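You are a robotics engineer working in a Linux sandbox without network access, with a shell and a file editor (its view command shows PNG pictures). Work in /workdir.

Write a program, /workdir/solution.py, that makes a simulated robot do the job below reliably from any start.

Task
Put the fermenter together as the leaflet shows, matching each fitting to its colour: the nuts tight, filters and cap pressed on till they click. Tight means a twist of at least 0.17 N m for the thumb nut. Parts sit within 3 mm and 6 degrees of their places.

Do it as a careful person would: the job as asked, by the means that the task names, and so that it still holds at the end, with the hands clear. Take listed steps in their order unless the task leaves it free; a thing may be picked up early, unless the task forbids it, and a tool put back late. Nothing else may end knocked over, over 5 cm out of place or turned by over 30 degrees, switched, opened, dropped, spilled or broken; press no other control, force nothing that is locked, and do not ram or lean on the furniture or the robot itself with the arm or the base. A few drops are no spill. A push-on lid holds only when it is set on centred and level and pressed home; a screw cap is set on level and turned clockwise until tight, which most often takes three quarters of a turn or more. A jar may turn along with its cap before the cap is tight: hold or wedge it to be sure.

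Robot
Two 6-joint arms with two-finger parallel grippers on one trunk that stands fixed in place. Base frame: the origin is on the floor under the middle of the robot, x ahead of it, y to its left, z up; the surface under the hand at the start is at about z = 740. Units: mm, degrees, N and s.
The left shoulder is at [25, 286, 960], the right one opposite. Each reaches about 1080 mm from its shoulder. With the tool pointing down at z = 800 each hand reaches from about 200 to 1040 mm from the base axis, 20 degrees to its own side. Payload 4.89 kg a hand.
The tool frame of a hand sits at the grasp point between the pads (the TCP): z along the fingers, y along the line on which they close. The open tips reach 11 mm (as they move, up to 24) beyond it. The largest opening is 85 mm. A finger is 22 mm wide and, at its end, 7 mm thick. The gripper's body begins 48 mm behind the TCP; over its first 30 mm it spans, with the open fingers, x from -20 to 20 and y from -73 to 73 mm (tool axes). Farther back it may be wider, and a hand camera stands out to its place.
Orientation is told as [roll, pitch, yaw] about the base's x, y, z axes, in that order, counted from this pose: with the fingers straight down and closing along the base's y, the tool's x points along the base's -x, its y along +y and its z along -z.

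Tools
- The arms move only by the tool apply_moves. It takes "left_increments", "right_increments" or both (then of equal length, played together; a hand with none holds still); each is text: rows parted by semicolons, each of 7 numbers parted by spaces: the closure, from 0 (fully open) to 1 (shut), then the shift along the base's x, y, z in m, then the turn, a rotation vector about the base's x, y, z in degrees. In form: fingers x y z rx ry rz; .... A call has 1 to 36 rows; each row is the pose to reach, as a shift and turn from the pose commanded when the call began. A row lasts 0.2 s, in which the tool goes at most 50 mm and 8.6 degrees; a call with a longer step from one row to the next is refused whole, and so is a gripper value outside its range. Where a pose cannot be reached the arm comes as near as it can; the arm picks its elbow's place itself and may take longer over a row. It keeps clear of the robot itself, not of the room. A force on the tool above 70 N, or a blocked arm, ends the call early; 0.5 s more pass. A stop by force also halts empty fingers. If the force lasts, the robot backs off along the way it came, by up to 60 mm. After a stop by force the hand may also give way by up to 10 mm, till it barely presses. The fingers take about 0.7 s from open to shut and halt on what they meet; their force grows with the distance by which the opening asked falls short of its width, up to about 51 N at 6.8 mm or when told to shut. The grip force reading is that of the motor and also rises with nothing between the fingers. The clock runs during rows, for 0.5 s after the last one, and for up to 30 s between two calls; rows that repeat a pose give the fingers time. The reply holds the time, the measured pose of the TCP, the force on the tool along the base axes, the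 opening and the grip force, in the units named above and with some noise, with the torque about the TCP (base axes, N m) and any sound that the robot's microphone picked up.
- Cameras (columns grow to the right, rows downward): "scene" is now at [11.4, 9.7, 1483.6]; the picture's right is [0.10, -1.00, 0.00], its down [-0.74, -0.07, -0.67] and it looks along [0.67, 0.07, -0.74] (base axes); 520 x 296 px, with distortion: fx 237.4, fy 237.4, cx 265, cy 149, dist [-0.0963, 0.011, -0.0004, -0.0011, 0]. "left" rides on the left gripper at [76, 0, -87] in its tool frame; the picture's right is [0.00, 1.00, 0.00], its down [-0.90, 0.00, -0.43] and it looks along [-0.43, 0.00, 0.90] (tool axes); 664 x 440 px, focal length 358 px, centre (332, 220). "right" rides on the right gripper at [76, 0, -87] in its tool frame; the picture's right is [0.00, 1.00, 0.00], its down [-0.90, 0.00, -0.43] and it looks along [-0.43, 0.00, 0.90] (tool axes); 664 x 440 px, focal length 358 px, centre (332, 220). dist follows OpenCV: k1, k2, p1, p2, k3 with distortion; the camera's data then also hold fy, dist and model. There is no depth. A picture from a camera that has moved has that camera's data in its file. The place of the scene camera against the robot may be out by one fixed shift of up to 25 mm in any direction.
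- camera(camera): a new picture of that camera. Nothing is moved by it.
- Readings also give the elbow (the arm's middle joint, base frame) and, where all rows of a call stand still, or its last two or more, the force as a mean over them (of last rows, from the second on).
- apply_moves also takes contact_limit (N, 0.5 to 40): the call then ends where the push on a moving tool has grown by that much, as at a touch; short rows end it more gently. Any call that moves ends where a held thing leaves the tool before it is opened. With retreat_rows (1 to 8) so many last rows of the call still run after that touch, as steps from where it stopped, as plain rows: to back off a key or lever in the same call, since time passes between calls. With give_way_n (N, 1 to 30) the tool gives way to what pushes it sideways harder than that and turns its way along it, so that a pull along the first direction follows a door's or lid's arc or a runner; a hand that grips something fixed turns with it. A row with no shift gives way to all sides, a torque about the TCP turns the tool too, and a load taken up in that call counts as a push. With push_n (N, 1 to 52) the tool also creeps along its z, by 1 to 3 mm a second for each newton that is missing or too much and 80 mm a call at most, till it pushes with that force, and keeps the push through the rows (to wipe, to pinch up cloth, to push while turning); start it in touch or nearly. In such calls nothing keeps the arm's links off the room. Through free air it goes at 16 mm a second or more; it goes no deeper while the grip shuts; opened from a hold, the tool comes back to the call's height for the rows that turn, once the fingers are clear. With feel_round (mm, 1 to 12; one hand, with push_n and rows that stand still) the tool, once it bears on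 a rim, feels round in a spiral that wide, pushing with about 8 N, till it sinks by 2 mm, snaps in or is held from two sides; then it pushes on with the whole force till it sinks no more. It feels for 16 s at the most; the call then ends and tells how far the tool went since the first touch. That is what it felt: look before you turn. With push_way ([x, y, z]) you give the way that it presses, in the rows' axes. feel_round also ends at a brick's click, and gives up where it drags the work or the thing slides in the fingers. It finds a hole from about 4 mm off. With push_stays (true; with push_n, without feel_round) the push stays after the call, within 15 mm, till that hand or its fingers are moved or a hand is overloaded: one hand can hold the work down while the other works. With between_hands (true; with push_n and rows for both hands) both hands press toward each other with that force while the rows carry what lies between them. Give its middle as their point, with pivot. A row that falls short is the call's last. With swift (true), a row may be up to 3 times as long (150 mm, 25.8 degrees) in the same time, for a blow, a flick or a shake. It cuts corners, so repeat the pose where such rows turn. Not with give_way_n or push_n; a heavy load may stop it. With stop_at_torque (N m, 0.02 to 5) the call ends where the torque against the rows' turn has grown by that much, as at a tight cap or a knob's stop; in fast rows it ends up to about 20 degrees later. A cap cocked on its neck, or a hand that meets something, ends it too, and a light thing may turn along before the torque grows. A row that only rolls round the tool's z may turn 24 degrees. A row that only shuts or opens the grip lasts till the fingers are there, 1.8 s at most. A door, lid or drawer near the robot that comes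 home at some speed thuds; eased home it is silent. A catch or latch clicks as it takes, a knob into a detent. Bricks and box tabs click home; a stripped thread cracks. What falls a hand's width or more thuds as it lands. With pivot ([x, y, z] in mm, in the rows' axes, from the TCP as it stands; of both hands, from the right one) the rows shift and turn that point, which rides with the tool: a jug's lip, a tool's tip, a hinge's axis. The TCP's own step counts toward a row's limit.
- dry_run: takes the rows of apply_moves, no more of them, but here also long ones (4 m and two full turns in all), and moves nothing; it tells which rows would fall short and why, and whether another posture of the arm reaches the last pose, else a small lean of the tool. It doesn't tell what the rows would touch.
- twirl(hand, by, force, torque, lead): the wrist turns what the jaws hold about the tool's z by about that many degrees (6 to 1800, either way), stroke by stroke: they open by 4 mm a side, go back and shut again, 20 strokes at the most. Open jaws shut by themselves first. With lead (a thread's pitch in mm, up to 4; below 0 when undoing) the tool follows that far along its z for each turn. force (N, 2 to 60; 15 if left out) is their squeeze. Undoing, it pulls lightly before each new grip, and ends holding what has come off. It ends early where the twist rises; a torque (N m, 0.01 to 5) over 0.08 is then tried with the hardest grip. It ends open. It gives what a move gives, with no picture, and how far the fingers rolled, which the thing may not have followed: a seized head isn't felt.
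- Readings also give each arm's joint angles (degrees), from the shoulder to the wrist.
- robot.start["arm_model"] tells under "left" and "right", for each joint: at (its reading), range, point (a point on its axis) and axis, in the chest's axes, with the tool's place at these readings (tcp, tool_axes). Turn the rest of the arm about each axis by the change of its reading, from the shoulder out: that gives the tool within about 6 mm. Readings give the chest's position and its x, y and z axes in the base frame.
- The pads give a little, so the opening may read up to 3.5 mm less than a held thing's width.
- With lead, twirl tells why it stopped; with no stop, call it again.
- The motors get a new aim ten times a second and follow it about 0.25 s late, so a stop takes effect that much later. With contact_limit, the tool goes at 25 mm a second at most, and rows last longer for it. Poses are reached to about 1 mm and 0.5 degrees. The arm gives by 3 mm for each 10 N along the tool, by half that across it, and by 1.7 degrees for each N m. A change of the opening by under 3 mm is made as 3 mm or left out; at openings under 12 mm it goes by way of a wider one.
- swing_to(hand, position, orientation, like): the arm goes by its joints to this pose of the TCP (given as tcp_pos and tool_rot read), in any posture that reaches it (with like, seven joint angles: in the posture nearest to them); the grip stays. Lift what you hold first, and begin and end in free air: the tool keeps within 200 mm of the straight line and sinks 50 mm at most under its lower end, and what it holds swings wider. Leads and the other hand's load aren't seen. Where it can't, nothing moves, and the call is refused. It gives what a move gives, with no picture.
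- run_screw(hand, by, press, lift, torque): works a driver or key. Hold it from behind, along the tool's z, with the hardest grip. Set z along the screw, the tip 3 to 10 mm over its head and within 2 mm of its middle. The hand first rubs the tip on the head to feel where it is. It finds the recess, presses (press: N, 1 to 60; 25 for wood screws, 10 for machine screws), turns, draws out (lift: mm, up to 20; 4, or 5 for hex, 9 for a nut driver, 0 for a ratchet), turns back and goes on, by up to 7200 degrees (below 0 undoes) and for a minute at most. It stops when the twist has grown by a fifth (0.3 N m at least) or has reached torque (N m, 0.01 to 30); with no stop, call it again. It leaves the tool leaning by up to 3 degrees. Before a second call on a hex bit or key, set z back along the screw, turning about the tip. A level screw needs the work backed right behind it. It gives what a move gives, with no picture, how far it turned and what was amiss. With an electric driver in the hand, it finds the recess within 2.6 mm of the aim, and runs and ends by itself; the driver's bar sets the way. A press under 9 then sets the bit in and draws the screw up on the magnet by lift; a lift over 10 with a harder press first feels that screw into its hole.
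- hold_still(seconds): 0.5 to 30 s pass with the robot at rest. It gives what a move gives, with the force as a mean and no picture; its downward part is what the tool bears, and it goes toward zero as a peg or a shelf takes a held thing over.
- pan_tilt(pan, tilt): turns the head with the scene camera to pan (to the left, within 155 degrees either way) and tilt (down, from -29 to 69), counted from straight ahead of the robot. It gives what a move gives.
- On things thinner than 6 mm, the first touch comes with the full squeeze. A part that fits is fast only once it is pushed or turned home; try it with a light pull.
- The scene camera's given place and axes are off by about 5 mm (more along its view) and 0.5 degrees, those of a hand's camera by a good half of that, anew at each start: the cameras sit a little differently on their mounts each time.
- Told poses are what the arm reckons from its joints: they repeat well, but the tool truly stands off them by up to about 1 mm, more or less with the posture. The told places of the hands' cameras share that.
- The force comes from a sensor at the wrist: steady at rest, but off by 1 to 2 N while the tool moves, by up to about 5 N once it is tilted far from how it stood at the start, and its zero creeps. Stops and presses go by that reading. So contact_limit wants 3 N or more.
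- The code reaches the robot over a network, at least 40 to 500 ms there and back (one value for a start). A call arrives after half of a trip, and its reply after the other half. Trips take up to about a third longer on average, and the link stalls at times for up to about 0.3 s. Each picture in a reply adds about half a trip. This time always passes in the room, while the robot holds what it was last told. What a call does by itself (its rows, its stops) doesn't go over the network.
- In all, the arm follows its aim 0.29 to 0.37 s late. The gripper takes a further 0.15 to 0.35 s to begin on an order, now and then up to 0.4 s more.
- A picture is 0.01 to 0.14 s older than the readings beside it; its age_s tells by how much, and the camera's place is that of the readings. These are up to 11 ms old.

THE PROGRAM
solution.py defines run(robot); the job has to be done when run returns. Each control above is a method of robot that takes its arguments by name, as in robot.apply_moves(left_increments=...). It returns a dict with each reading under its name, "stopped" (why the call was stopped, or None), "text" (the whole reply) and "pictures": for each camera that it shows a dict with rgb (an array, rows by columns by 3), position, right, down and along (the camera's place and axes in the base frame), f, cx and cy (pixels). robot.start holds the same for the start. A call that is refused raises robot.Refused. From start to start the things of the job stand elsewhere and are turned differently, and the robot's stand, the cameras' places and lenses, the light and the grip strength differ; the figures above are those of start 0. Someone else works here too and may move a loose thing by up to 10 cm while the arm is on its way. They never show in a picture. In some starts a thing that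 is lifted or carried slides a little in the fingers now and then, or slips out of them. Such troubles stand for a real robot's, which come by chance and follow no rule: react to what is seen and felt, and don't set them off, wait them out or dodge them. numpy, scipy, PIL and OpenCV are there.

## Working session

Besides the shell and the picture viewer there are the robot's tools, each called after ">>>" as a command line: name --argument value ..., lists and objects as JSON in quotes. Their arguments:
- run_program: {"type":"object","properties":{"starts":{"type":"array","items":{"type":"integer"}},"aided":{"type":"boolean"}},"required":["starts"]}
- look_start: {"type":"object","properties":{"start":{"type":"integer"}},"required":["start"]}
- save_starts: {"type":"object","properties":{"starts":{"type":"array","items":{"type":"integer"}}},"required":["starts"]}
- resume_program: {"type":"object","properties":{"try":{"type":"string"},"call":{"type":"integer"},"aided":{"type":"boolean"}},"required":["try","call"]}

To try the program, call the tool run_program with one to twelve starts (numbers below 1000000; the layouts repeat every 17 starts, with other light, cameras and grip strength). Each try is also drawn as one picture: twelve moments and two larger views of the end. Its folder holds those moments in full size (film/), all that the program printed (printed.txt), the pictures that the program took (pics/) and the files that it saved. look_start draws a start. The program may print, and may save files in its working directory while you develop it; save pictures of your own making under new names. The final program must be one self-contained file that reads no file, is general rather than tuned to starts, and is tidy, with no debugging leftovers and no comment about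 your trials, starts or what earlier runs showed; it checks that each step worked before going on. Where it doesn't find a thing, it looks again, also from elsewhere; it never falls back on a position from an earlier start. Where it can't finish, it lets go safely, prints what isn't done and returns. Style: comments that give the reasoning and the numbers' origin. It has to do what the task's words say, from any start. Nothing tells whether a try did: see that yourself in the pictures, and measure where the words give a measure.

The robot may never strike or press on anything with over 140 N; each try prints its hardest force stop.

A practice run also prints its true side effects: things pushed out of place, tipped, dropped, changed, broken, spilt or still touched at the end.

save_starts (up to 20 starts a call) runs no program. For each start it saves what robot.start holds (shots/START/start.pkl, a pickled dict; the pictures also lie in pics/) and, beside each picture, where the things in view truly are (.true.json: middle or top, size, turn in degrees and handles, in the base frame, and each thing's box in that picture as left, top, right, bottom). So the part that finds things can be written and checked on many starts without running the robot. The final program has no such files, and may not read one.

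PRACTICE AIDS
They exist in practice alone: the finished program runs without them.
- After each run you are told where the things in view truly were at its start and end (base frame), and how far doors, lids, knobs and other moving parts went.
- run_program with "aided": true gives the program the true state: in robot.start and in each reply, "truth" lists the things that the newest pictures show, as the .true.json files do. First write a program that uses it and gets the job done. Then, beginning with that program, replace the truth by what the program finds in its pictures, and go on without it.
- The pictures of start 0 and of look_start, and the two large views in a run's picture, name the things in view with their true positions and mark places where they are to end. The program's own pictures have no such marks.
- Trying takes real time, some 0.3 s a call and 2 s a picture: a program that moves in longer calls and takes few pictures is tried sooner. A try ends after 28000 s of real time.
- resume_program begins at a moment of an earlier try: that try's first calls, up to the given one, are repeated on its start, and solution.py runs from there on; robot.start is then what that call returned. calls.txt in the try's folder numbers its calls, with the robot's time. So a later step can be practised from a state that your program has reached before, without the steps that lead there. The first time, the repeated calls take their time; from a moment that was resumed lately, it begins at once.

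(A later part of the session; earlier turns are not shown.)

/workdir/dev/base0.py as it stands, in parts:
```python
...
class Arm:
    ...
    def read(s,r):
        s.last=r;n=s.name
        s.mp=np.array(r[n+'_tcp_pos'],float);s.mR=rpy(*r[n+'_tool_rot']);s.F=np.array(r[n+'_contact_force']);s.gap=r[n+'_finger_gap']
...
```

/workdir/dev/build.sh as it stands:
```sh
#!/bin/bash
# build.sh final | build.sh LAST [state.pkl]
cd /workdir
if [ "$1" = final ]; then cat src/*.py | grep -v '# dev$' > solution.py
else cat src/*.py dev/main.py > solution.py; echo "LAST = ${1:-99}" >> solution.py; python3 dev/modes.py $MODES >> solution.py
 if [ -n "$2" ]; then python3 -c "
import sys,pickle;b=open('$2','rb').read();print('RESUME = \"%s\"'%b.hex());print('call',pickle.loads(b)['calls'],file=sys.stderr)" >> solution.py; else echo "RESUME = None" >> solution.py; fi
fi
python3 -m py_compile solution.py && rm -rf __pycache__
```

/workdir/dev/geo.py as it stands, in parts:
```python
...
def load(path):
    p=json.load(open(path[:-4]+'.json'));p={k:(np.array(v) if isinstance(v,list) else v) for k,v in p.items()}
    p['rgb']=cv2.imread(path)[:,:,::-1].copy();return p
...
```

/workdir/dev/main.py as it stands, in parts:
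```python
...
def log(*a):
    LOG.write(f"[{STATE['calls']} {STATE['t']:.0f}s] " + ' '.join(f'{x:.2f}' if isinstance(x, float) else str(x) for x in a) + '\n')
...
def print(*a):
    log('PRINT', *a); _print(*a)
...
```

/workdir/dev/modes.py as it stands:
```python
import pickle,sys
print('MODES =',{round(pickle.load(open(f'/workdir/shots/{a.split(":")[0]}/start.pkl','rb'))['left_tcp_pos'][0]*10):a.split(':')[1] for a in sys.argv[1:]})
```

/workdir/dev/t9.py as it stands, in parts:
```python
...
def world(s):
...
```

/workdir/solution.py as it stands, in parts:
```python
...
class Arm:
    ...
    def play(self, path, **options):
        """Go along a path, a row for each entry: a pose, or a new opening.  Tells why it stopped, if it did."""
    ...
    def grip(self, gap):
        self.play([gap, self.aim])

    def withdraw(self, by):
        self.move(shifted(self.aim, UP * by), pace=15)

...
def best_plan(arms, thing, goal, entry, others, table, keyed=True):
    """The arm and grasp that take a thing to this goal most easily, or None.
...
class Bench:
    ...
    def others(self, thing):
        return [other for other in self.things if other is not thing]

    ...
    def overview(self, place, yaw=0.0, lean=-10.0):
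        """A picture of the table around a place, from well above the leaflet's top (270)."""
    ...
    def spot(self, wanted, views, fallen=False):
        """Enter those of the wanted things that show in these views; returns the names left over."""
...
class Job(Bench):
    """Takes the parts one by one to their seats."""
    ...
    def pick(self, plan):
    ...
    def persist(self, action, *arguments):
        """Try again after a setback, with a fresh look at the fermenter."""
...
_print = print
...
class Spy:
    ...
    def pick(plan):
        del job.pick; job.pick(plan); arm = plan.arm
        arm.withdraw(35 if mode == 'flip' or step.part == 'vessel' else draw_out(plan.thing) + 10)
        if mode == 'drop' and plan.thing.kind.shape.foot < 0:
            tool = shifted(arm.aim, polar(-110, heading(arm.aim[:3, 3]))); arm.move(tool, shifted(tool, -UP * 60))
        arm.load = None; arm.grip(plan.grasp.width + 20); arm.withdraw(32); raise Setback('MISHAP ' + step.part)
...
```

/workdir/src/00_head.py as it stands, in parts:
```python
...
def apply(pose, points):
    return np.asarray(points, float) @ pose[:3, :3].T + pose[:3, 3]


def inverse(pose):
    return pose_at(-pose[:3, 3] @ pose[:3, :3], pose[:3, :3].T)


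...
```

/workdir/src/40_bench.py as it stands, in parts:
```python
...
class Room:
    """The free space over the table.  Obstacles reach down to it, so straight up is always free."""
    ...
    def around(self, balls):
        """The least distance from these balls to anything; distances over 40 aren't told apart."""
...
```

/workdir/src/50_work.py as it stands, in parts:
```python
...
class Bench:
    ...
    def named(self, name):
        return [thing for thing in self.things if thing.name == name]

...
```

>>> run_program --starts '[1006,1014,1015,1017,1005,1009,1011,1013,1010,1018]' --aided true

```text
start 1006: the program ran to its end; ended at 2009 s after 700 calls; force stops 0; side effects: none; picture: runs/019_start1006/film.png
truly, at the start (base frame, mm): fermenter stand middle [680.0, 185.0, 803.0], turned -86.0 degrees; glass vessel middle [702.0, 382.0, 782.0], turned -150.0 degrees; baffle cage middle [822.0, 558.0, 777.0], turned -48.0 degrees; stirrer middle [452.0, 247.0, 749.0], turned 98.0 degrees; gasket middle [542.0, 361.0, 737.0], turned -87.0 degrees; head plate middle [517.0, 513.0, 748.0], turned 3.0 degrees; exhaust cooler middle [778.0, 47.0, 863.0], turned -88.0 degrees; acidity probe middle [780.0, 3.0, 822.0], turned -88.0 degrees; sampling pipe middle [782.0, -41.0, 824.0], turned -88.0 degrees; temperature probe middle [783.0, -85.0, 821.0], turned -88.0 degrees; oxygen probe middle [785.0, -129.0, 822.0], turned -88.0 degrees; air pipe middle [787.0, -173.0, 814.0], turned -88.0 degrees; stirrer motor middle [569.0, -195.0, 775.0], turned -12.0 degrees; thumb nut middle [596.0, -77.0, 741.0], turned -109.0 degrees; thumb nut middle [722.0, -157.0, 741.0], turned -1.0 degrees; thumb nut middle [628.0, -270.0,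 741.0], turned 34.0 degrees
truly, at the end (base frame, mm): fermenter stand middle [680.0, 185.0, 803.0], turned -86.0 degrees; glass vessel middle [680.0, 184.0, 801.0], turned -147.0 degrees; baffle cage middle [681.0, 184.0, 801.0], turned -85.0 degrees; gasket middle [681.0, 184.0, 849.0], turned -103.0 degrees; head plate middle [677.0, 185.0, 870.0], turned -85.0 degrees; acidity probe middle [650.0, 200.0, 846.0], turned -73.0 degrees; sampling pipe middle [678.0, 219.0, 848.0], turned -3.0 degrees; temperature probe middle [683.0, 151.0, 845.0], turned -53.0 degrees; oxygen probe middle [652.0, 166.0, 846.0], turned -153.0 degrees; air pipe middle [711.0, 170.0, 837.0], turned -18.0 degrees; stirrer motor middle [681.0, 185.0, 909.0], turned 33.0 degrees; thumb nut middle [726.0, 129.0, 868.0], turned 90.0 degrees; thumb nut middle [624.0, 139.0, 869.0], turned 55.0 degrees; thumb nut middle [618.0, 221.0, 869.0], turned 127.0 degrees; thumb nut middle [717.0, 247.0, 869.0], turned 97.0 degrees; air filter middle [711.0, 170.0, 919.0], turned -115.0 degrees
END

start 1014: the program ran to its end; ended at 2333 s after 901 calls; force stops 0; side effects: fm nut3 on the floor; picture: runs/019_start1014/film.png
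truly, at the start (base frame, mm): fermenter stand middle [672.0, 367.0, 815.0], turned 27.0 degrees; glass vessel middle [641.0, 577.0, 794.0], turned -89.0 degrees; baffle cage middle [580.0, 745.0, 789.0], turned 116.0 degrees; stirrer middle [548.0, -36.0, 761.0], turned 159.0 degrees; gasket middle [469.0, 545.0, 749.0], turned -2.0 degrees; head plate middle [399.0, 731.0, 760.0], turned 38.0 degrees; exhaust cooler middle [722.0, 188.0, 875.0], turned -81.0 degrees; acidity probe middle [729.0, 144.0, 834.0], turned -81.0 degrees; sampling pipe middle [736.0, 101.0, 836.0], turned -81.0 degrees; temperature probe middle [743.0, 57.0, 833.0], turned -81.0 degrees; oxygen probe middle [750.0, 14.0, 834.0], turned -81.0 degrees; air pipe middle [758.0, -30.0, 826.0], turned -81.0 degrees; stirrer motor middle [785.0, 240.0, 787.0], turned -172.0 degrees; thumb nut middle [505.0, 297.0, 753.0], turned 136.0 degrees; thumb nut middle [630.0, 203.0, 753.0], turned 17.0 degrees; thumb nut middle [456.0, 251.0, 753.0], turned 169.0 degrees
truly, at the end (base frame, mm): fermenter stand middle [672.0, 367.0, 815.0], turned 26.0 degrees; glass vessel middle [672.0, 368.0, 813.0], turned -92.0 degrees; baffle cage middle [673.0, 368.0, 813.0], turned 21.0 degrees; stirrer middle [673.0, 367.0, 843.0], turned 80.0 degrees; head plate middle [673.0, 364.0, 882.0], turned 26.0 degrees; exhaust cooler middle [722.0, 188.0, 875.0], turned -81.0 degrees; acidity probe middle [729.0, 144.0, 834.0], turned -81.0 degrees; sampling pipe middle [736.0, 101.0, 836.0], turned -81.0 degrees; temperature probe middle [743.0, 57.0, 833.0], turned -81.0 degrees; oxygen probe middle [750.0, 14.0, 834.0], turned -81.0 degrees; air pipe middle [758.0, -30.0, 826.0], turned -81.0 degrees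; stirrer motor middle [785.0, 240.0, 787.0], turned -172.0 degrees; thumb nut middle [706.0, 430.0, 882.0], turned 163.0 degrees; thumb nut middle [600.0, 377.0, 882.0], turned 117.0 degrees; thumb nut middle [661.0, 296.0, 882.0], turned 4.0 degrees; air filter middle [669.0, 63.0, 755.0], turned -63.0 degrees
Trying again: the stirrer slipped out of the fingers.
Trying again: the nut slipped out of the fingers.
Trying again: the nut is nowhere to be seen.
Trying again: the nut is nowhere to be seen.
Trying again: the nut is nowhere to be seen.
Trying again: the nut is nowhere to be seen.
Trying again: the nut is nowhere to be seen.
FAILED "solution.py", line 1814, in persist
    return action(*arguments)
  File "solution.py", line 1802, in do
    self.mount(step)
    ~~~~~~~~~~^^^^^^
  File "solution.py", line 1719, in mount
    raise Setback(f"the {step.part} is nowhere to be seen")
<run_path>.Setback: the nut is nowhere to be seen

start 1015: the program ran to its end; ended at 1753 s after 663 calls; force stops 0; side effects: fm vessel broken; picture: runs/019_start1015/film.png
truly, at the start (base frame, mm): fermenter stand middle [617.0, 190.0, 811.0], turned -87.0 degrees; glass vessel middle [615.0, 376.0, 790.0], turned -179.0 degrees; baffle cage middle [674.0, 593.0, 785.0], turned 82.0 degrees; stirrer middle [501.0, -155.0, 758.0], turned -27.0 degrees; gasket middle [439.0, 242.0, 745.0], turned 174.0 degrees; head plate middle [496.0, 634.0, 756.0], turned 60.0 degrees; exhaust cooler middle [764.0, 5.0, 871.0], turned -88.0 degrees; acidity probe middle [766.0, -39.0, 831.0], turned -88.0 degrees; sampling pipe middle [767.0, -83.0, 832.0], turned -88.0 degrees; temperature probe middle [769.0, -127.0, 830.0], turned -88.0 degrees; oxygen probe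 middle [770.0, -171.0, 831.0], turned -88.0 degrees; air pipe middle [772.0, -215.0, 822.0], turned -88.0 degrees; stirrer motor middle [521.0, -51.0, 783.0], turned 159.0 degrees; thumb nut middle [476.0, 113.0, 749.0], turned 99.0 degrees; thumb nut middle [548.0, -272.0, 749.0], turned 103.0 degrees; thumb nut middle [611.0, -109.0, 749.0], turned -171.0 degrees
truly, at the end (base frame, mm): fermenter stand middle [617.0, 190.0, 811.0], turned -87.0 degrees; glass vessel middle [14248.0, -9525.0, -60026.0], turned -179.0 degrees; baffle cage middle [674.0, 593.0, 785.0], turned 82.0 degrees; stirrer middle [501.0, -155.0, 758.0], turned -27.0 degrees; gasket middle [439.0, 242.0, 745.0], turned 174.0 degrees; head plate middle [496.0, 634.0, 756.0], turned 60.0 degrees; exhaust cooler middle [764.0, 5.0, 871.0], turned -88.0 degrees; acidity probe middle [766.0, -39.0, 831.0], turned -88.0 degrees; sampling pipe middle [767.0, -83.0, 832.0], turned -88.0 degrees; temperature probe middle [769.0, -127.0, 830.0], turned -88.0 degrees; oxygen probe middle [770.0, -171.0, 831.0], turned -88.0 degrees; air pipe middle [772.0, -215.0, 822.0], turned -88.0 degrees; stirrer motor middle [521.0, -51.0, 783.0], turned 159.0 degrees; thumb nut middle [476.0, 113.0, 749.0], turned 99.0 degrees; thumb nut middle [548.0, -272.0, 749.0], turned 103.0 degrees; thumb nut middle [611.0, -109.0, 749.0], turned -171.0 degrees
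Trying again: the vessel slipped out of the fingers.
Trying again: the vessel is nowhere to be seen.
Trying again: the vessel is nowhere to be seen.
Trying again: the vessel is nowhere to be seen.
Trying again: the vessel is nowhere to be seen.
FAILED lution.py", line 1814, in persist
    return action(*arguments)
  File "solution.py", line 1802, in do
    self.mount(step)
    ~~~~~~~~~~^^^^^^
  File "solution.py", line 1719, in mount
    raise Setback(f"the {step.part} is nowhere to be seen")
<run_path>.Setback: the vessel is nowhere to be seen

start 1017: the program ran to its end; ended at 1596 s after 617 calls; force stops 0; side effects: none; picture: runs/019_start1017/film.png
truly, at the start (base frame, mm): fermenter stand middle [648.0, -48.0, 804.0], turned -99.0 degrees; glass vessel middle [861.0, 55.0, 783.0], turned -101.0 degrees; baffle cage middle [963.0, 300.0, 778.0], turned -56.0 degrees; stirrer middle [585.0, 120.0, 751.0], turned 55.0 degrees; gasket middle [623.0, 181.0, 738.0], turned -134.0 degrees; head plate middle [750.0, 410.0, 749.0], turned -2.0 degrees; exhaust cooler middle [824.0, -183.0, 864.0], turned -95.0 degrees; acidity probe middle [820.0, -227.0, 823.0], turned -95.0 degrees; sampling pipe middle [816.0, -270.0, 825.0], turned -95.0 degrees; temperature probe middle [812.0, -314.0, 822.0], turned -95.0 degrees; oxygen probe middle [807.0, -358.0, 823.0], turned -95.0 degrees; air pipe middle [803.0, -402.0, 815.0], turned -95.0 degrees; stirrer motor middle [540.0, -545.0, 776.0], turned -150.0 degrees; thumb nut middle [856.0, -76.0, 742.0], turned 28.0 degrees; thumb nut middle [542.0, -262.0, 742.0], turned 177.0 degrees; thumb nut middle [525.0, 11.0, 742.0], turned -22.0 degrees
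truly, at the end (base frame, mm): fermenter stand middle [648.0, -49.0, 804.0], turned -99.0 degrees; glass vessel middle [648.0, -49.0, 802.0], turned -80.0 degrees; baffle cage middle [648.0, -50.0, 802.0], turned -98.0 degrees; stirrer middle [648.0, -50.0, 832.0], turned 20.0 degrees; gasket middle [648.0, -50.0, 850.0], turned -114.0 degrees; head plate middle [645.0, -48.0, 871.0], turned -100.0 degrees; acidity probe middle [622.0, -27.0, 847.0], turned -55.0 degrees; temperature probe middle [642.0, -83.0, 846.0], turned -65.0 degrees; oxygen probe middle [616.0, -61.0, 847.0], turned -35.0 degrees; stirrer motor middle [648.0, -49.0, 910.0], turned -130.0 degrees; thumb nut middle [698.0, 3.0, 870.0], turned 20.0 degrees; thumb nut middle [679.0, -113.0, 870.0], turned 145.0 degrees; thumb nut middle [583.0, -80.0, 870.0], turned -45.0 degrees; thumb nut middle [597.0, 2.0, 870.0], turned 164.0 degrees; exhaust filter middle [680.0, -37.0, 942.0], turned -149.0 degrees
END

start 1005: the program ran to its end; ended at 1574 s after 588 calls; force stops 0; side effects: none; picture: runs/019_start1005/film.png
truly, at the start (base frame, mm): fermenter stand middle [703.0, 208.0, 818.0], turned -81.0 degrees; glass vessel middle [723.0, 392.0, 797.0], turned 17.0 degrees; baffle cage middle [723.0, 548.0, 792.0], turned 122.0 degrees; stirrer middle [433.0, 255.0, 765.0], turned -136.0 degrees; gasket middle [524.0, 405.0, 752.0], turned -80.0 degrees; head plate middle [541.0, 646.0, 763.0], turned 120.0 degrees; exhaust cooler middle [693.0, 0.0, 878.0], turned -75.0 degrees; acidity probe middle [705.0, -43.0, 837.0], turned -75.0 degrees; sampling pipe middle [716.0, -85.0, 839.0], turned -75.0 degrees; temperature probe middle [727.0, -128.0, 836.0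], turned -75.0 degrees; oxygen probe middle [739.0, -170.0, 837.0], turned -75.0 degrees; air pipe middle [750.0, -213.0, 829.0], turned -75.0 degrees; stirrer motor middle [829.0, -170.0, 790.0], turned 139.0 degrees; thumb nut middle [458.0, 65.0, 756.0], turned -45.0 degrees; thumb nut middle [487.0, -30.0, 756.0], turned -178.0 degrees; thumb nut middle [539.0, -255.0, 756.0], turned -117.0 degrees
truly, at the end (base frame, mm): fermenter stand middle [703.0, 208.0, 818.0], turned -81.0 degrees; glass vessel middle [702.0, 208.0, 816.0], turned 5.0 degrees; baffle cage middle [704.0, 208.0, 816.0], turned 39.0 degrees; gasket middle [703.0, 208.0, 864.0], turned -91.0 degrees; head plate middle [700.0, 207.0, 885.0], turned -81.0 degrees; acidity probe middle [672.0, 220.0, 862.0], turned -66.0 degrees; sampling pipe middle [699.0, 241.0, 863.0], turned 24.0 degrees; temperature probe middle [709.0, 175.0, 861.0], turned -116.0 degrees; oxygen probe middle [677.0, 186.0, 862.0], turned -16.0 degrees; air pipe middle [736.0, 195.0, 853.0], turned -16.0 degrees; stirrer motor middle [703.0, 208.0, 924.0], turned 178.0 degrees; thumb nut middle [651.0, 159.0, 884.0], turned 30.0 degrees; thumb nut middle [735.0, 273.0, 884.0], turned 52.0 degrees; thumb nut middle [638.0, 240.0, 884.0], turned 64.0 degrees; thumb nut middle [752.0, 156.0, 884.0], turned -127.0 degrees; air filter middle [736.0, 195.0, 934.0], turned -112.0 degrees
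Trying again: the gasket no longer lay as it had been seen.
END

start 1009: the program ran to its end; ended at 1658 s after 626 calls; force stops 0; side effects: none; picture: runs/019_start1009/film.png
truly, at the start (base frame, mm): fermenter stand middle [468.0, 130.0, 818.0], turned -86.0 degrees; glass vessel middle [542.0, 312.0, 797.0], turned 13.0 degrees; baffle cage middle [697.0, 419.0, 792.0], turned -73.0 degrees; stirrer middle [426.0, -130.0, 764.0], turned 0.0 degrees; gasket middle [360.0, 322.0, 752.0], turned -101.0 degrees; head plate middle [375.0, 514.0, 763.0], turned -141.0 degrees; exhaust cooler middle [545.0, -72.0, 878.0], turned -87.0 degrees; acidity probe middle [548.0, -116.0, 837.0], turned -87.0 degrees; sampling pipe middle [550.0, -160.0, 839.0], turned -87.0 degrees; temperature probe middle [553.0, -203.0, 836.0], turned -87.0 degrees; oxygen probe middle [556.0, -247.0, 837.0], turned -87.0 degrees; air pipe middle [558.0, -291.0, 829.0], turned -87.0 degrees; stirrer motor middle [362.0, -153.0, 790.0], turned -80.0 degrees; thumb nut middle [318.0, -23.0, 756.0], turned 155.0 degrees; thumb nut middle [637.0, -90.0, 756.0], turned -31.0 degrees; thumb nut middle [352.0, -285.0, 756.0], turned -117.0 degrees
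truly, at the end (base frame, mm): fermenter stand middle [468.0, 129.0, 818.0], turned -86.0 degrees; glass vessel middle [468.0, 130.0, 816.0], turned -3.0 degrees; baffle cage middle [469.0, 130.0, 816.0], turned -87.0 degrees; gasket middle [468.0, 130.0, 864.0], turned -88.0 degrees; head plate middle [465.0, 130.0, 884.0], turned -86.0 degrees; exhaust cooler middle [497.0, 148.0, 902.0], turned -73.0 degrees; acidity probe middle [438.0, 146.0, 861.0], turned -72.0 degrees; sampling pipe middle [467.0, 164.0, 863.0], turned -34.0 degrees; temperature probe middle [471.0, 97.0, 860.0], turned -124.0 degrees; oxygen probe middle [440.0, 111.0, 861.0], turned -23.0 degrees; air pipe middle [499.0, 115.0, 852.0], turned -23.0 degrees; stirrer motor middle [470.0, 130.0, 923.0], turned -30.0 degrees; thumb nut middle [513.0, 73.0, 883.0], turned -75.0 degrees; thumb nut middle [506.0, 191.0, 884.0], turned 61.0 degrees; thumb nut middle [412.0, 84.0, 883.0], turned -180.0 degrees; thumb nut middle [407.0, 167.0, 884.0], turned -99.0 degrees
Trying again: the stirrer no longer lay as it had been seen.
END

start 1011: the program ran to its end; ended at 1470 s after 577 calls; force stops 0; side effects: none; picture: runs/019_start1011/film.png
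truly, at the start (base frame, mm): fermenter stand middle [742.0, 232.0, 804.0], turned -79.0 degrees; glass vessel middle [823.0, 440.0, 782.0], turned -171.0 degrees; baffle cage middle [885.0, 660.0, 777.0], turned 58.0 degrees; stirrer middle [728.0, -240.0, 750.0], turned -47.0 degrees; gasket middle [684.0, 396.0, 737.0], turned 101.0 degrees; head plate middle [623.0, 614.0, 748.0], turned 129.0 degrees; exhaust cooler middle [871.0, 55.0, 863.0], turned -83.0 degrees; acidity probe middle [876.0, 11.0, 823.0], turned -83.0 degrees; sampling pipe middle [881.0, -32.0, 824.0], turned -83.0 degrees; temperature probe middle [887.0, -76.0, 822.0], turned -83.0 degrees; oxygen probe middle [892.0, -120.0, 823.0], turned -83.0 degrees; air pipe middle [897.0, -163.0, 814.0], turned -83.0 degrees; stirrer motor middle [794.0, 39.0, 775.0], turned 68.0 degrees; thumb nut middle [784.0, -121.0, 742.0], turned -48.0 degrees; thumb nut middle [681.0, -28.0, 742.0], turned 148.0 degrees; thumb nut middle [781.0, 94.0, 742.0], turned 153.0 degrees
truly, at the end (base frame, mm): fermenter stand middle [742.0, 232.0, 804.0], turned -79.0 degrees; glass vessel middle [742.0, 232.0, 801.0], turned -180.0 degrees; baffle cage middle [743.0, 232.0, 801.0], turned 42.0 degrees; gasket middle [742.0, 232.0, 849.0], turned 162.0 degrees; head plate middle [738.0, 232.0, 870.0], turned -78.0 degrees; acidity probe middle [709.0, 243.0, 847.0], turned -81.0 degrees; sampling pipe middle [734.0, 266.0, 848.0], turned -151.0 degrees; temperature probe middle [748.0, 199.0, 846.0], turned -112.0 degrees; oxygen probe middle [716.0, 210.0, 847.0], turned -142.0 degrees; air pipe middle [773.0, 222.0, 838.0], turned -62.0 degrees; stirrer motor middle [742.0, 232.0, 909.0], turned 79.0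 degrees; thumb nut middle [676.0, 261.0, 869.0], turned -21.0 degrees; thumb nut middle [793.0, 182.0, 869.0], turned 148.0 degrees; thumb nut middle [771.0, 298.0, 869.0], turned -159.0 degrees; thumb nut middle [692.0, 180.0, 869.0], turned -169.0 degrees; air filter middle [773.0, 222.0, 919.0], turned -123.0 degrees
END

start 1013: the program ran to its end; ended at 1503 s after 590 calls; force stops 0; side effects: none; picture: runs/019_start1013/film.png
truly, at the start (base frame, mm): fermenter stand middle [647.0, -576.0, 821.0], turned -26.0 degrees; glass vessel middle [788.0, -431.0, 799.0], turned 37.0 degrees; baffle cage middle [936.0, -363.0, 794.0], turned -120.0 degrees; stirrer middle [708.0, -299.0, 767.0], turned 148.0 degrees; gasket middle [608.0, -342.0, 754.0], turned 135.0 degrees; head plate middle [840.0, -200.0, 765.0], turned -117.0 degrees; exhaust cooler middle [553.0, -718.0, 880.0], turned -128.0 degrees; acidity probe middle [526.0, -753.0, 840.0], turned -128.0 degrees; sampling pipe middle [499.0, -787.0, 841.0], turned -128.0 degrees; temperature probe middle [472.0, -822.0, 839.0], turned -128.0 degrees; oxygen probe middle [445.0, -857.0, 840.0], turned -128.0 degrees; air pipe middle [418.0, -892.0, 831.0], turned -128.0 degrees; stirrer motor middle [443.0, -703.0, 792.0], turned 156.0 degrees; thumb nut middle [332.0, -547.0, 758.0], turned 33.0 degrees; thumb nut middle [457.0, -476.0, 758.0], turned 39.0 degrees; thumb nut middle [483.0, -440.0, 758.0], turned 145.0 degrees
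truly, at the end (base frame, mm): fermenter stand middle [647.0, -576.0, 821.0], turned -26.0 degrees; glass vessel middle [646.0, -576.0, 818.0], turned 22.0 degrees; baffle cage middle [646.0, -576.0, 818.0], turned -145.0 degrees; gasket middle [646.0, -575.0, 866.0], turned 129.0 degrees; head plate middle [645.0, -579.0, 887.0], turned -26.0 degrees; acidity probe middle [618.0, -595.0, 864.0], turned -14.0 degrees; sampling pipe middle [616.0, -561.0, 865.0], turned -134.0 degrees; oxygen probe middle [649.0, -609.0, 864.0], turned -144.0 degrees; stirrer motor middle [647.0, -576.0, 926.0], turned 91.0 degrees; thumb nut middle [612.0, -513.0, 886.0], turned 117.0 degrees; thumb nut middle [584.0, -611.0, 887.0], turned 175.0 degrees; probe holder middle [485.0, -805.0, 806.0], turned -128.0 degrees
Trying again: the nut no longer lay as it had been seen.
END

start 1010: the program ran to its end; ended at 1903 s after 606 calls; force stops 0; side effects: none; picture: runs/019_start1010/film.png
truly, at the start (base frame, mm): fermenter stand middle [831.0, -62.0, 814.0], turned 77.0 degrees; glass vessel middle [879.0, 166.0, 793.0], turned -77.0 degrees; baffle cage middle [1007.0, 362.0, 788.0], turned 110.0 degrees; stirrer middle [681.0, 184.0, 761.0], turned -159.0 degrees; gasket middle [706.0, 196.0, 748.0], turned -81.0 degrees; head plate middle [738.0, 388.0, 759.0], turned -8.0 degrees; exhaust cooler middle [818.0, -211.0, 874.0], turned -97.0 degrees; acidity probe middle [813.0, -255.0, 834.0], turned -97.0 degrees; sampling pipe middle [807.0, -299.0, 835.0], turned -97.0 degrees; temperature probe middle [802.0, -342.0, 833.0], turned -97.0 degrees; oxygen probe middle [797.0, -386.0, 834.0], turned -97.0 degrees; air pipe middle [792.0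, -430.0, 825.0], turned -97.0 degrees; stirrer motor middle [635.0, -366.0, 786.0], turned -93.0 degrees; thumb nut middle [608.0, -192.0, 752.0], turned -79.0 degrees; thumb nut middle [483.0, -368.0, 752.0], turned 173.0 degrees; thumb nut middle [680.0, 26.0, 752.0], turned -168.0 degrees
truly, at the end (base frame, mm): fermenter stand middle [831.0, -62.0, 814.0], turned 76.0 degrees; glass vessel middle [831.0, -62.0, 812.0], turned -171.0 degrees; baffle cage middle [831.0, -63.0, 812.0], turned 76.0 degrees; stirrer middle [831.0, -63.0, 842.0], turned 117.0 degrees; gasket middle [831.0, -62.0, 860.0], turned -114.0 degrees; head plate middle [834.0, -64.0, 881.0], turned 76.0 degrees; exhaust cooler middle [798.0, -72.0, 898.0], turned -130.0 degrees; sampling pipe middle [823.0, -96.0, 859.0], turned -51.0 degrees; air pipe middle [806.0, -39.0, 849.0], turned -40.0 degrees; stirrer motor middle [830.0, -63.0, 920.0], turned -86.0 degrees; thumb nut middle [777.0, -110.0, 880.0], turned -59.0 degrees; thumb nut middle [898.0, -36.0, 880.0], turned 131.0 degrees; thumb nut middle [805.0, 5.0, 880.0], turned 26.0 degrees; air filter middle [806.0, -39.0, 930.0], turned 117.0 degrees; exhaust filter middle [798.0, -72.0, 952.0], turned -75.0 degrees
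Trying again: the cage no longer lay as it had been seen.
END

start 1018: the program ran to its end; ended at 1508 s after 606 calls; force stops 0; side effects: none; picture: runs/019_start1018/film.png
truly, at the start (base frame, mm): fermenter stand middle [684.0, -83.0, 806.0], turned -106.0 degrees; glass vessel middle [769.0, 98.0, 785.0], turned -92.0 degrees; baffle cage middle [850.0, 310.0, 780.0], turned 154.0 degrees; stirrer middle [496.0, -189.0, 753.0], turned -4.0 degrees; gasket middle [526.0, 2.0, 740.0], turned 80.0 degrees; head plate middle [589.0, 250.0, 751.0], turned 126.0 degrees; exhaust cooler middle [716.0, -230.0, 866.0], turned -104.0 degrees; acidity probe middle [705.0, -273.0, 826.0], turned -104.0 degrees; sampling pipe middle [695.0, -315.0, 827.0], turned -104.0 degrees; temperature probe middle [685.0, -358.0, 825.0], turned -104.0 degrees; oxygen probe middle [674.0, -401.0, 826.0], turned -104.0 degrees; air pipe middle [664.0, -444.0, 817.0], turned -104.0 degrees; stirrer motor middle [705.0, -550.0, 778.0], turned 179.0 degrees; thumb nut middle [588.0, 87.0, 744.0], turned 6.0 degrees; thumb nut middle [577.0, -342.0, 744.0], turned -166.0 degrees; thumb nut middle [488.0, -336.0, 744.0], turned -112.0 degrees
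truly, at the end (base frame, mm): fermenter stand middle [684.0, -83.0, 806.0], turned -106.0 degrees; glass vessel middle [685.0, -83.0, 804.0], turned -87.0 degrees; baffle cage middle [684.0, -83.0, 804.0], turned 132.0 degrees; stirrer middle [684.0, -83.0, 834.0], turned 102.0 degrees; gasket middle [685.0, -83.0, 852.0], turned 73.0 degrees; head plate middle [681.0, -82.0, 873.0], turned -106.0 degrees; acidity probe middle [661.0, -58.0, 850.0], turned -60.0 degrees; temperature probe middle [675.0, -116.0, 848.0], turned -70.0 degrees; oxygen probe middle [651.0, -91.0, 850.0], turned -171.0 degrees; air pipe middle [708.0, -108.0, 841.0], turned -40.0 degrees; stirrer motor middle [685.0, -83.0, 912.0], turned -177.0 degrees; thumb nut middle [639.0, -27.0, 872.0], turned 84.0 degrees; thumb nut middle [615.0, -106.0, 872.0], turned -168.0 degrees; thumb nut middle [707.0, -151.0, 872.0], turned 94.0 degrees; thumb nut middle [740.0, -38.0, 872.0], turned 149.0 degrees; air filter middle [708.0, -108.0, 922.0], turned -137.0 degrees
END
```

```bash
cd /workdir; grep -n -B6 -A2 "left the tool" runs/019_start1015/log.txt | cut -c1-220; echo; grep -n -B5 -A2 "left the tool" runs/019_start1014/log.txt | cut -c1-220; echo; grep -B7 -A1 "left the tool" runs/019_start1015/raw.txt | cut -c1-420
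```

```text
55-[33 123s] mode None
56-[33 123s] === step 0 vessel real 408
57-[33 123s] plan vessel [614.4 375.1 789.3] left cost 0.3 open 19.2 | yaw -10 lean 0 slack 355 | yaw -7 lean 0 slack 285 [617.  189.6 757.2]
58-[36 135s]   refit vessel 0.53 [-0.3  0.4  0.2] [0. 0. 0.]
59-[38 138s]   refit vessel 0.51 [ 0.8 -0.3  0.6] [0. 0. 0.]
60-[40 142s]   gripped 7.30 8.20 [-0.3  0.2  1.7] [0.1 0.3 0.8]
61:[42 145s]     !! None stopped in row 7 (left hand): the held thing left the tool; the commanded pose is now the measured one
62-[43 148s]     !! crash None
63-[43 148s] PRINT Trying again: the vessel slipped out of the fingers.

85-[68 206s]   refit stirrer 0.65 [-0.1 -0.1 -0.2] [ 0.3 -0.1 -0. ]
86-[68 206s]     ends [66. 30.]
87-[70 210s]   refit stirrer 0.65 [ 0.2 -0.3 -0.3] [ 0.5 -0.2  0. ]
88-[70 210s]     ends [56. 31.]
89-[72 215s]   gripped 8.10 8 [ 2.5 -1.8 -0.9] [ 0.1 -0.1  0.1]
90:[73 216s]     !! None stopped in row 6 (right hand): the held thing left the tool; the commanded pose is now the measured one
91-[74 219s] PRINT Trying again: the stirrer slipped out of the fingers.
92-[77 228s]   refit stand 0.70 [0.1 0.3 0.1] [0.  0.  0.1]
--
140-[128 358s] === step 5 nut real 634
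141-[128 358s] plan nut [404.2 397.1 751.7] left cost 0.6 open 34.6 | yaw 20 lean 0 slack 585 | yaw 16 lean 0 slack 243 [707.7 432.1 877.5]
142-[130 364s]   refit nut 0.92 [ 0.1 -0.9  0.1] [0. 0. 0.]
143-[132 367s]   refit nut 0.90 [-0.4 -0.1  0.2] [0. 0. 0.]
144-[134 372s]   gripped 24.10 23.60 [-0.3  0.8  0.7] [0.2 0.6 0. ]
145:[136 375s]     !! thud, thud stopped in row 6 (left hand): the held thing left the tool; the commanded pose is now the measured one
146-[137 378s]     !! thud, thud None
147-[137 378s] PRINT Trying again: the nut slipped out of the fingers.

#40 apply_moves {'left_increments': '2 rows .. 1.00000 0.00000 0.00000 0.00000 0.00000 0.00000 0.00000'}
time_s: 141.5 | tcp_pos: [605.7, 323.4, 843.4] | tool_rot: [0.4, -0.1, -9.9] | contact_force: [-0.2, 0.3, 1.9] | mean force: [-0.28, 0.21, 1.71] | ft_torque: [0.17, -0.1, 0.01] | finger_gap: 7.3 | gripper_force: 36.1 | joint angles: [-3.8, 21.3, 0.0, 112.5, 134.0, 90.4, -13.7] STOP=None []

#41 apply_moves {'left_increments': '6 rows .. 1.00000 0.00000 0.00000 0.03200 0.00000 0.00000 0.00000'}
time_s: 143.4 | tcp_pos: [605.5, 323.4, 874.7] | tool_rot: [-0.2, -0.1, -9.9] | contact_force: [-0.2, 0.6, -4.0] | mean force: [-0.29, 0.24, -3.74] | ft_torque: [-0.24, 0.0, 0.0] | finger_gap: 7.3 | gripper_force: 36.8 | joint angles: [-4.1, 18.2, 0.0, 110.8, 129.0, 89.7, -14.0] STOP=None []

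#42 apply_moves {'left_increments': '13 rows .. 1.00000 0.00493 -0.18612 0.15402 0.06377 0.02085 2.94597'}
time_s: 145.2 | tcp_pos: [606.9, 269.8, 1004.4] | tool_rot: [0.2, 0.1, -9.3] | contact_force: [0.0, 0.6, 0.0] | ft_torque: [-0.09, 0.02, 0.01] | finger_gap: 0.0 | gripper_force: 29.7 | joint angles: [1.8, 11.1, 0.0, 98.3, 109.4, 90.2, -7.5] | stopped in row 7 (left hand): the held thing left the tool; the commanded pose is now the measured one STOP=stopped in row 7 (left hand): the held thing left the tool; the comma
```

```bash
cd /workdir && for f in runs/01*/raw.txt; do grep -B1 "left the tool" $f | grep -v '^--' | sed -e 's/joint angles.*STOP/STOP/' -e 's/ft_torque[^|]*|//' | cut -c1-330 | sed "s#^#${f:5:14} #"; done
```

```text
013_start106/r #505 apply_moves {'left_increments': '22 rows .. 1.00000 0.03246 -0.01824 0.13731 6.27762 0.36304 122.92162'}
013_start106/r time_s: 1009.6 | tcp_pos: [681.2, 280.7, 951.0] | tool_rot: [0.0, -0.8, -134.8] | contact_force: [0.7, -0.1, 0.1] |  finger_gap: 0.0 | gripper_force: 36.1 | STOP=stopped in row 6 (left hand): the held thing left the tool; the commanded pose is now the measured one ['stopped in row 6 (left hand)']
013_start117/r #112 apply_moves {'right_increments': '6 rows .. 1.00000 0.00000 0.00000 0.03200 0.00000 0.00000 0.00000'}
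013_start117/r time_s: 320.3 | tcp_pos: [488.4, -336.4, 801.8] | tool_rot: [0.0, 0.0, -10.0] | contact_force: [-0.5, 0.5, 0.2] | mean force: [-0.5, 0.36, 0.53] |  finger_gap: 0.0 | gripper_force: 35.8 | STOP=stopped in row 6 (right hand): the held thing left the tool; the commanded pose is now the measured one ['stopped in row 6 (right hand)']
013_start117/r #632 apply_moves {'right_increments': '15 rows .. 1.00000 0.03933 0.01238 0.15577 0.28678 5.27257 49.79259'}
013_start117/r time_s: 1245.7 | tcp_pos: [620.7, -106.4, 954.1] | tool_rot: [0.3, 0.4, -26.0] | contact_force: [-0.2, 0.6, 0.6] |  finger_gap: 0.0 | gripper_force: 32.8 | STOP=stopped in row 5 (right hand): the held thing left the tool; the commanded pose is now the measured one ['stopped in row 5 (right hand)']
013_start117/r #923 apply_moves {'right_increments': '18 rows .. 1.00000 -0.08609 -0.05466 0.15544 1.32855 5.15202 69.06453'}
013_start117/r time_s: 1585.0 | tcp_pos: [684.6, -68.2, 995.5] | tool_rot: [0.0, 2.4, -16.8] | contact_force: [0.2, -0.1, 0.4] |  finger_gap: 0.0 | gripper_force: 31.6 | STOP=stopped in row 10 (right hand): the held thing left the tool; the commanded pose is now the measured one ['stopped in row 10 (right hand)']
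017_start111/r #116 apply_moves {'left_increments': '36 rows .. 1.00000 0.27856 -0.36113 0.16454 -0.07204 0.00705 -194.04318'}
017_start111/r time_s: 327.4 | tcp_pos: [405.6, 767.2, 893.9] | tool_rot: [0.0, -0.1, 136.4] | contact_force: [0.0, -0.1, -1.4] |  finger_gap: 0.0 | gripper_force: 30.1 | STOP=stopped in row 4 (left hand): the held thing left the tool; the commanded pose is now the measured one ['stopped in row 4 (left hand)']
018_start13/ra #458 apply_moves {'left_increments': '16 rows .. 1.00000 0.19134 0.22872 0.19340 -0.02741 -0.01406 -45.54588'}
018_start13/ra time_s: 1317.4 | tcp_pos: [674.6, 38.0, 946.8] | tool_rot: [-0.5, -0.3, -68.8] | contact_force: [-0.2, -0.2, 0.2] |  finger_gap: 0.0 | gripper_force: 28.2 | STOP=stopped in row 10 (left hand): the held thing left the tool; the commanded pose is now the measured one ['heard', 'stopped in row 10 (left hand)']
018_start13/ra #519 apply_moves {'left_increments': '29 rows .. 1.00000 0.24148 0.04966 0.20300 -37.43645 85.18230 47.97045'}
018_start13/ra time_s: 1491.4 | tcp_pos: [560.4, 116.7, 1004.2] | tool_rot: [0.1, -44.5, -7.2] | contact_force: [1.9, -0.5, 0.6] |  finger_gap: 0.0 | gripper_force: 29.9 | STOP=stopped in row 6 (left hand): the held thing left the tool; the commanded pose is now the measured one ['heard', 'stopped in row 6 (left hand)']
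018_start6/raw #96 apply_moves {'right_increments': '6 rows .. 1.00000 0.00000 0.00000 0.03200 0.00000 0.00000 0.00000'}
018_start6/raw time_s: 330.0 | tcp_pos: [402.0, 287.6, 797.0] | tool_rot: [0.1, 0.2, 50.0] | contact_force: [-0.1, -0.2, -0.7] |  finger_gap: 0.0 | gripper_force: 37.5 | STOP=stopped in row 5 (right hand): the held thing left the tool; the commanded pose is now the measured one ['stopped in row 5 (right hand)']
018_start6/raw #224 apply_moves {'right_increments': '16 rows .. 1.00000 -0.13053 0.28040 0.15625 0.04225 0.00520 -16.08814'}
018_start6/raw time_s: 723.5 | tcp_pos: [629.1, -73.1, 894.3] | tool_rot: [0.1, 0.4, 59.1] | contact_force: [-0.1, -1.1, -0.2] |  finger_gap: 0.0 | gripper_force: 36.7 | STOP=stopped in row 6 (right hand): the held thing left the tool; the commanded pose is now the measured one ['stopped in row 6 (right hand)']
018_start8/raw #77 apply_moves {'left_increments': '6 rows .. 1.00000 0.00000 0.00000 0.03200 0.00000 0.00000 0.00000'}
018_start8/raw time_s: 250.4 | tcp_pos: [832.0, 388.3, 876.8] | tool_rot: [0.1, 0.0, 10.2] | contact_force: [0.5, -0.5, 0.6] | mean force: [0.11, -0.32, 0.52] |  finger_gap: 0.0 | gripper_force: 25.7 | STOP=stopped in row 6 (left hand): the held thing left the tool; the commanded pose is now the measured one ['stopped in row 6 (left hand)']
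019_start1014/ #73 apply_moves {'right_increments': '6 rows .. 1.00000 0.00000 0.00000 0.03200 0.00000 0.00000 0.00000'}
019_start1014/ time_s: 216.2 | tcp_pos: [562.8, 3.6, 805.7] | tool_rot: [0.2, 44.4, 69.8] | contact_force: [2.4, -1.8, -1.5] | mean force: [2.17, -1.89, -1.47] |  finger_gap: 0.0 | gripper_force: 31.6 | STOP=stopped in row 6 (right hand): the held thing left the tool; the commanded pose is now the measured one ['stopped in row 6 (right hand)']
019_start1014/ #136 apply_moves {'left_increments': '16 rows .. 1.00000 0.30382 0.03598 0.15759 0.03789 -0.01910 -3.74787'}
019_start1014/ time_s: 375.4 | tcp_pos: [450.4, 401.8, 904.4] | tool_rot: [0.0, 0.0, 19.5] | contact_force: [0.5, 0.9, 0.6] |  finger_gap: 0.0 | gripper_force: 30.8 | STOP=stopped in row 6 (left hand): the held thing left the tool; the commanded pose is now the measured one ['heard', 'stopped in row 6 (left hand)']
019_start1015/ #42 apply_moves {'left_increments': '13 rows .. 1.00000 0.00493 -0.18612 0.15402 0.06377 0.02085 2.94597'}
019_start1015/ time_s: 145.2 | tcp_pos: [606.9, 269.8, 1004.4] | tool_rot: [0.2, 0.1, -9.3] | contact_force: [0.0, 0.6, 0.0] |  finger_gap: 0.0 | gripper_force: 29.7 | STOP=stopped in row 7 (left hand): the held thing left the tool; the commanded pose is now the measured one ['stopped in row 7 (left hand)']
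```

```bash
cd /workdir/dev && cat > t35.py <<'E'
import json,glob,re,numpy as np
# loose things that changed place while the program was busy with another part
for run in sorted(glob.glob('../runs/01[89]_*')):
    steps=[(int(m[1]),m[2]) for m in re.finditer(r'\[(\d+) \d+s\] === step \d+ (.*?) real',open(run+'/log.txt').read())]
    last={}
    for l in open(run+'/truth.txt'):
        c,T=json.loads(l)
        for t in T:
            n=t['name'];p=np.array(t['centre'])
            if 'nut' in n: continue
            if n in last:
                c0,p0=last[n];busy={s for i,(k,s) in enumerate(steps) if k<=c and (i+1==len(steps) or steps[i+1][0]>=c0)}
                if np.linalg.norm(p-p0)>12 and not any(b in n for b in busy): print(run[8:],n,c0,c,(p-p0).round(),busy)
            last[n]=(c,p)
E
python3 t35.py | head -20; cat > t36.py <<'E'
from t9 import *
for s in [*range(17),112]:
    job=world(s);st=job.named('stand')[0];v=job.named('vessel')[0];p=apply(inverse(st.pose),v.pose[:3,3])
    room=Room([t for t in job.things if t not in (st,v)],-np.inf);side=np.sign(p[0])
    pts=[(side*130,41),(side*110,92),(side*59,112),(0,90),(0,41)]
    print(s,p[:2].round(),[round(min(room.around(np.c_[apply(st.pose,v.kind.shape.hull+(*q,52)),np.zeros(len(v.kind.shape.hull))]),40)) for q in pts])
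E
python3 t36.py
```

```text
018_start6 exhaust cooler 277 285 [-40.  -2.   0.] {'nut'}
018_start6 acidity probe 277 285 [-40.  -2.   0.] {'nut'}
018_start6 sampling pipe 277 285 [-39.  -2.   0.] {'nut'}
018_start6 temperature probe 277 285 [-40.  -3.   0.] {'nut'}
018_start6 oxygen probe 277 285 [-40.  -3.   0.] {'nut'}
018_start6 air pipe 277 285 [-39.  -3.   0.] {'nut'}
0 [-167.   87.] [40, 40, 23, 14, 40]
1 [-169.   -4.] [40, 40, 40, 40, 40]
2 [-179.   49.] [40, 40, 40, 40, 40]
3 [-195.   36.] [40, 40, 40, 40, 40]
4 [-174.  108.] [40, 40, 40, 40, 40]
5 [-178.   87.] [40, 40, 40, 40, 40]
6 [-176.   87.] [40, 40, 40, 40, 40]
7 [233.   5.] [40, 40, 34, 40, 40]
8 [-189.  119.] [40, 40, 40, 40, 40]
9 [-183.   56.] [40, 40, 40, 40, 40]
10 [ 63. 192.] [40, 40, 40, 40, 40]
11 [ 68. 201.] [40, 40, 40, 40, 40]
12 [-186.    8.] [40, 40, 40, 40, 40]
13 [ 19. 256.] [40, 40, 40, 40, 40]
14 [-135.  194.] [40, 40, 40, 40, 40]
15 [-197.   32.] [40, 40, 40, 40, 40]
16 [ 34. 203.] [40, 40, 40, 40, 40]
112 [ 63. 192.] [40, 40, 40, 40, 40]
```

View /workdir/runs/019_start1014/film.png

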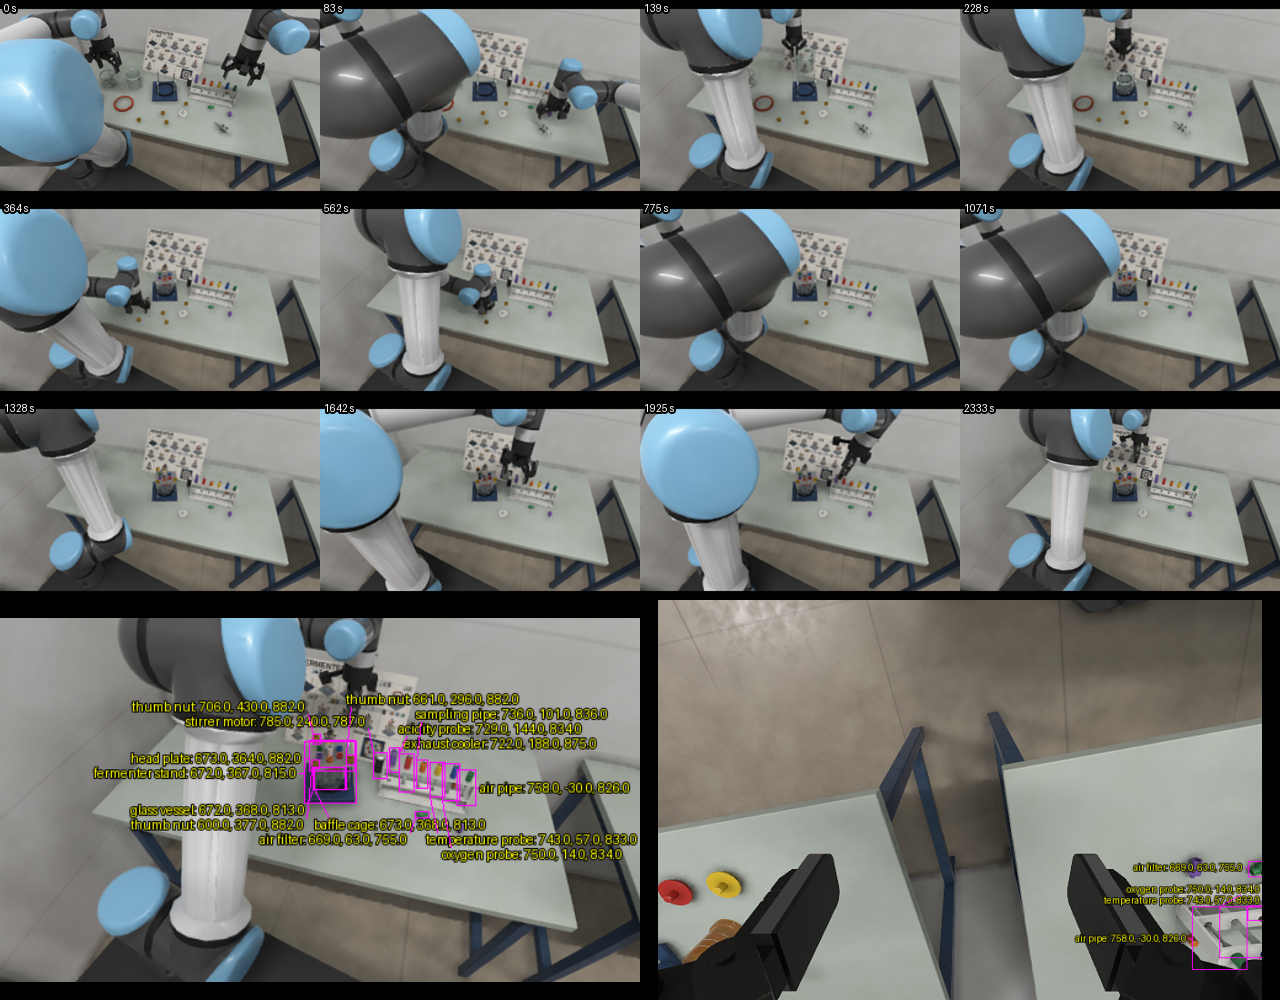

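```bash
cd /workdir; dev/build.sh && cat >> solution.py <<'E'
def run(robot):
    robot = Spy(robot); robot.Refused = robot.robot.Refused
    try:
        job = Job(robot); job.persist(job.survey)
        for h in (55, 70, 85, 100, 120, 140, 155):
            thing = job.named('vessel')[0]
            plan = best_plan(job.arms, thing, thing.pose, 10, job.others(thing), job.table); arm = plan.arm
            job.pick(plan); arm.withdraw(h); arm.load = None; arm.grip(45); arm.play([arm.aim] * 6); arm.withdraw(40)
            job.things.remove(thing)
            left = job.spot(['vessel'], [job.overview(thing.middle)], fallen=True); print(h, left)
            if left: break
    except Exception: _print(traceback.format_exc()[-400:])
E
python3 -c "
import json
for t in json.load(open('shots/0/pics/000_scene.true.json'))['things']:
    if 'vessel' in t['name'] or 'stand' in t['name']: print({k:t[k] for k in t if k!='box'})"
```

```text
{'name': 'fermenter stand', 'centre': [724.0, 82.0, 811.0], 'size': [170.0, 156.0, 142.0], 'yaw': -94.0, 'tilt': 0, 'foot_top_z': [740.0, 883.0]}
{'name': 'glass vessel', 'centre': [822.0, 243.0, 790.0], 'size': [114.0, 114.0, 100.0], 'yaw': -9.0, 'tilt': 0, 'foot_top_z': [740.0, 840.0]}
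```

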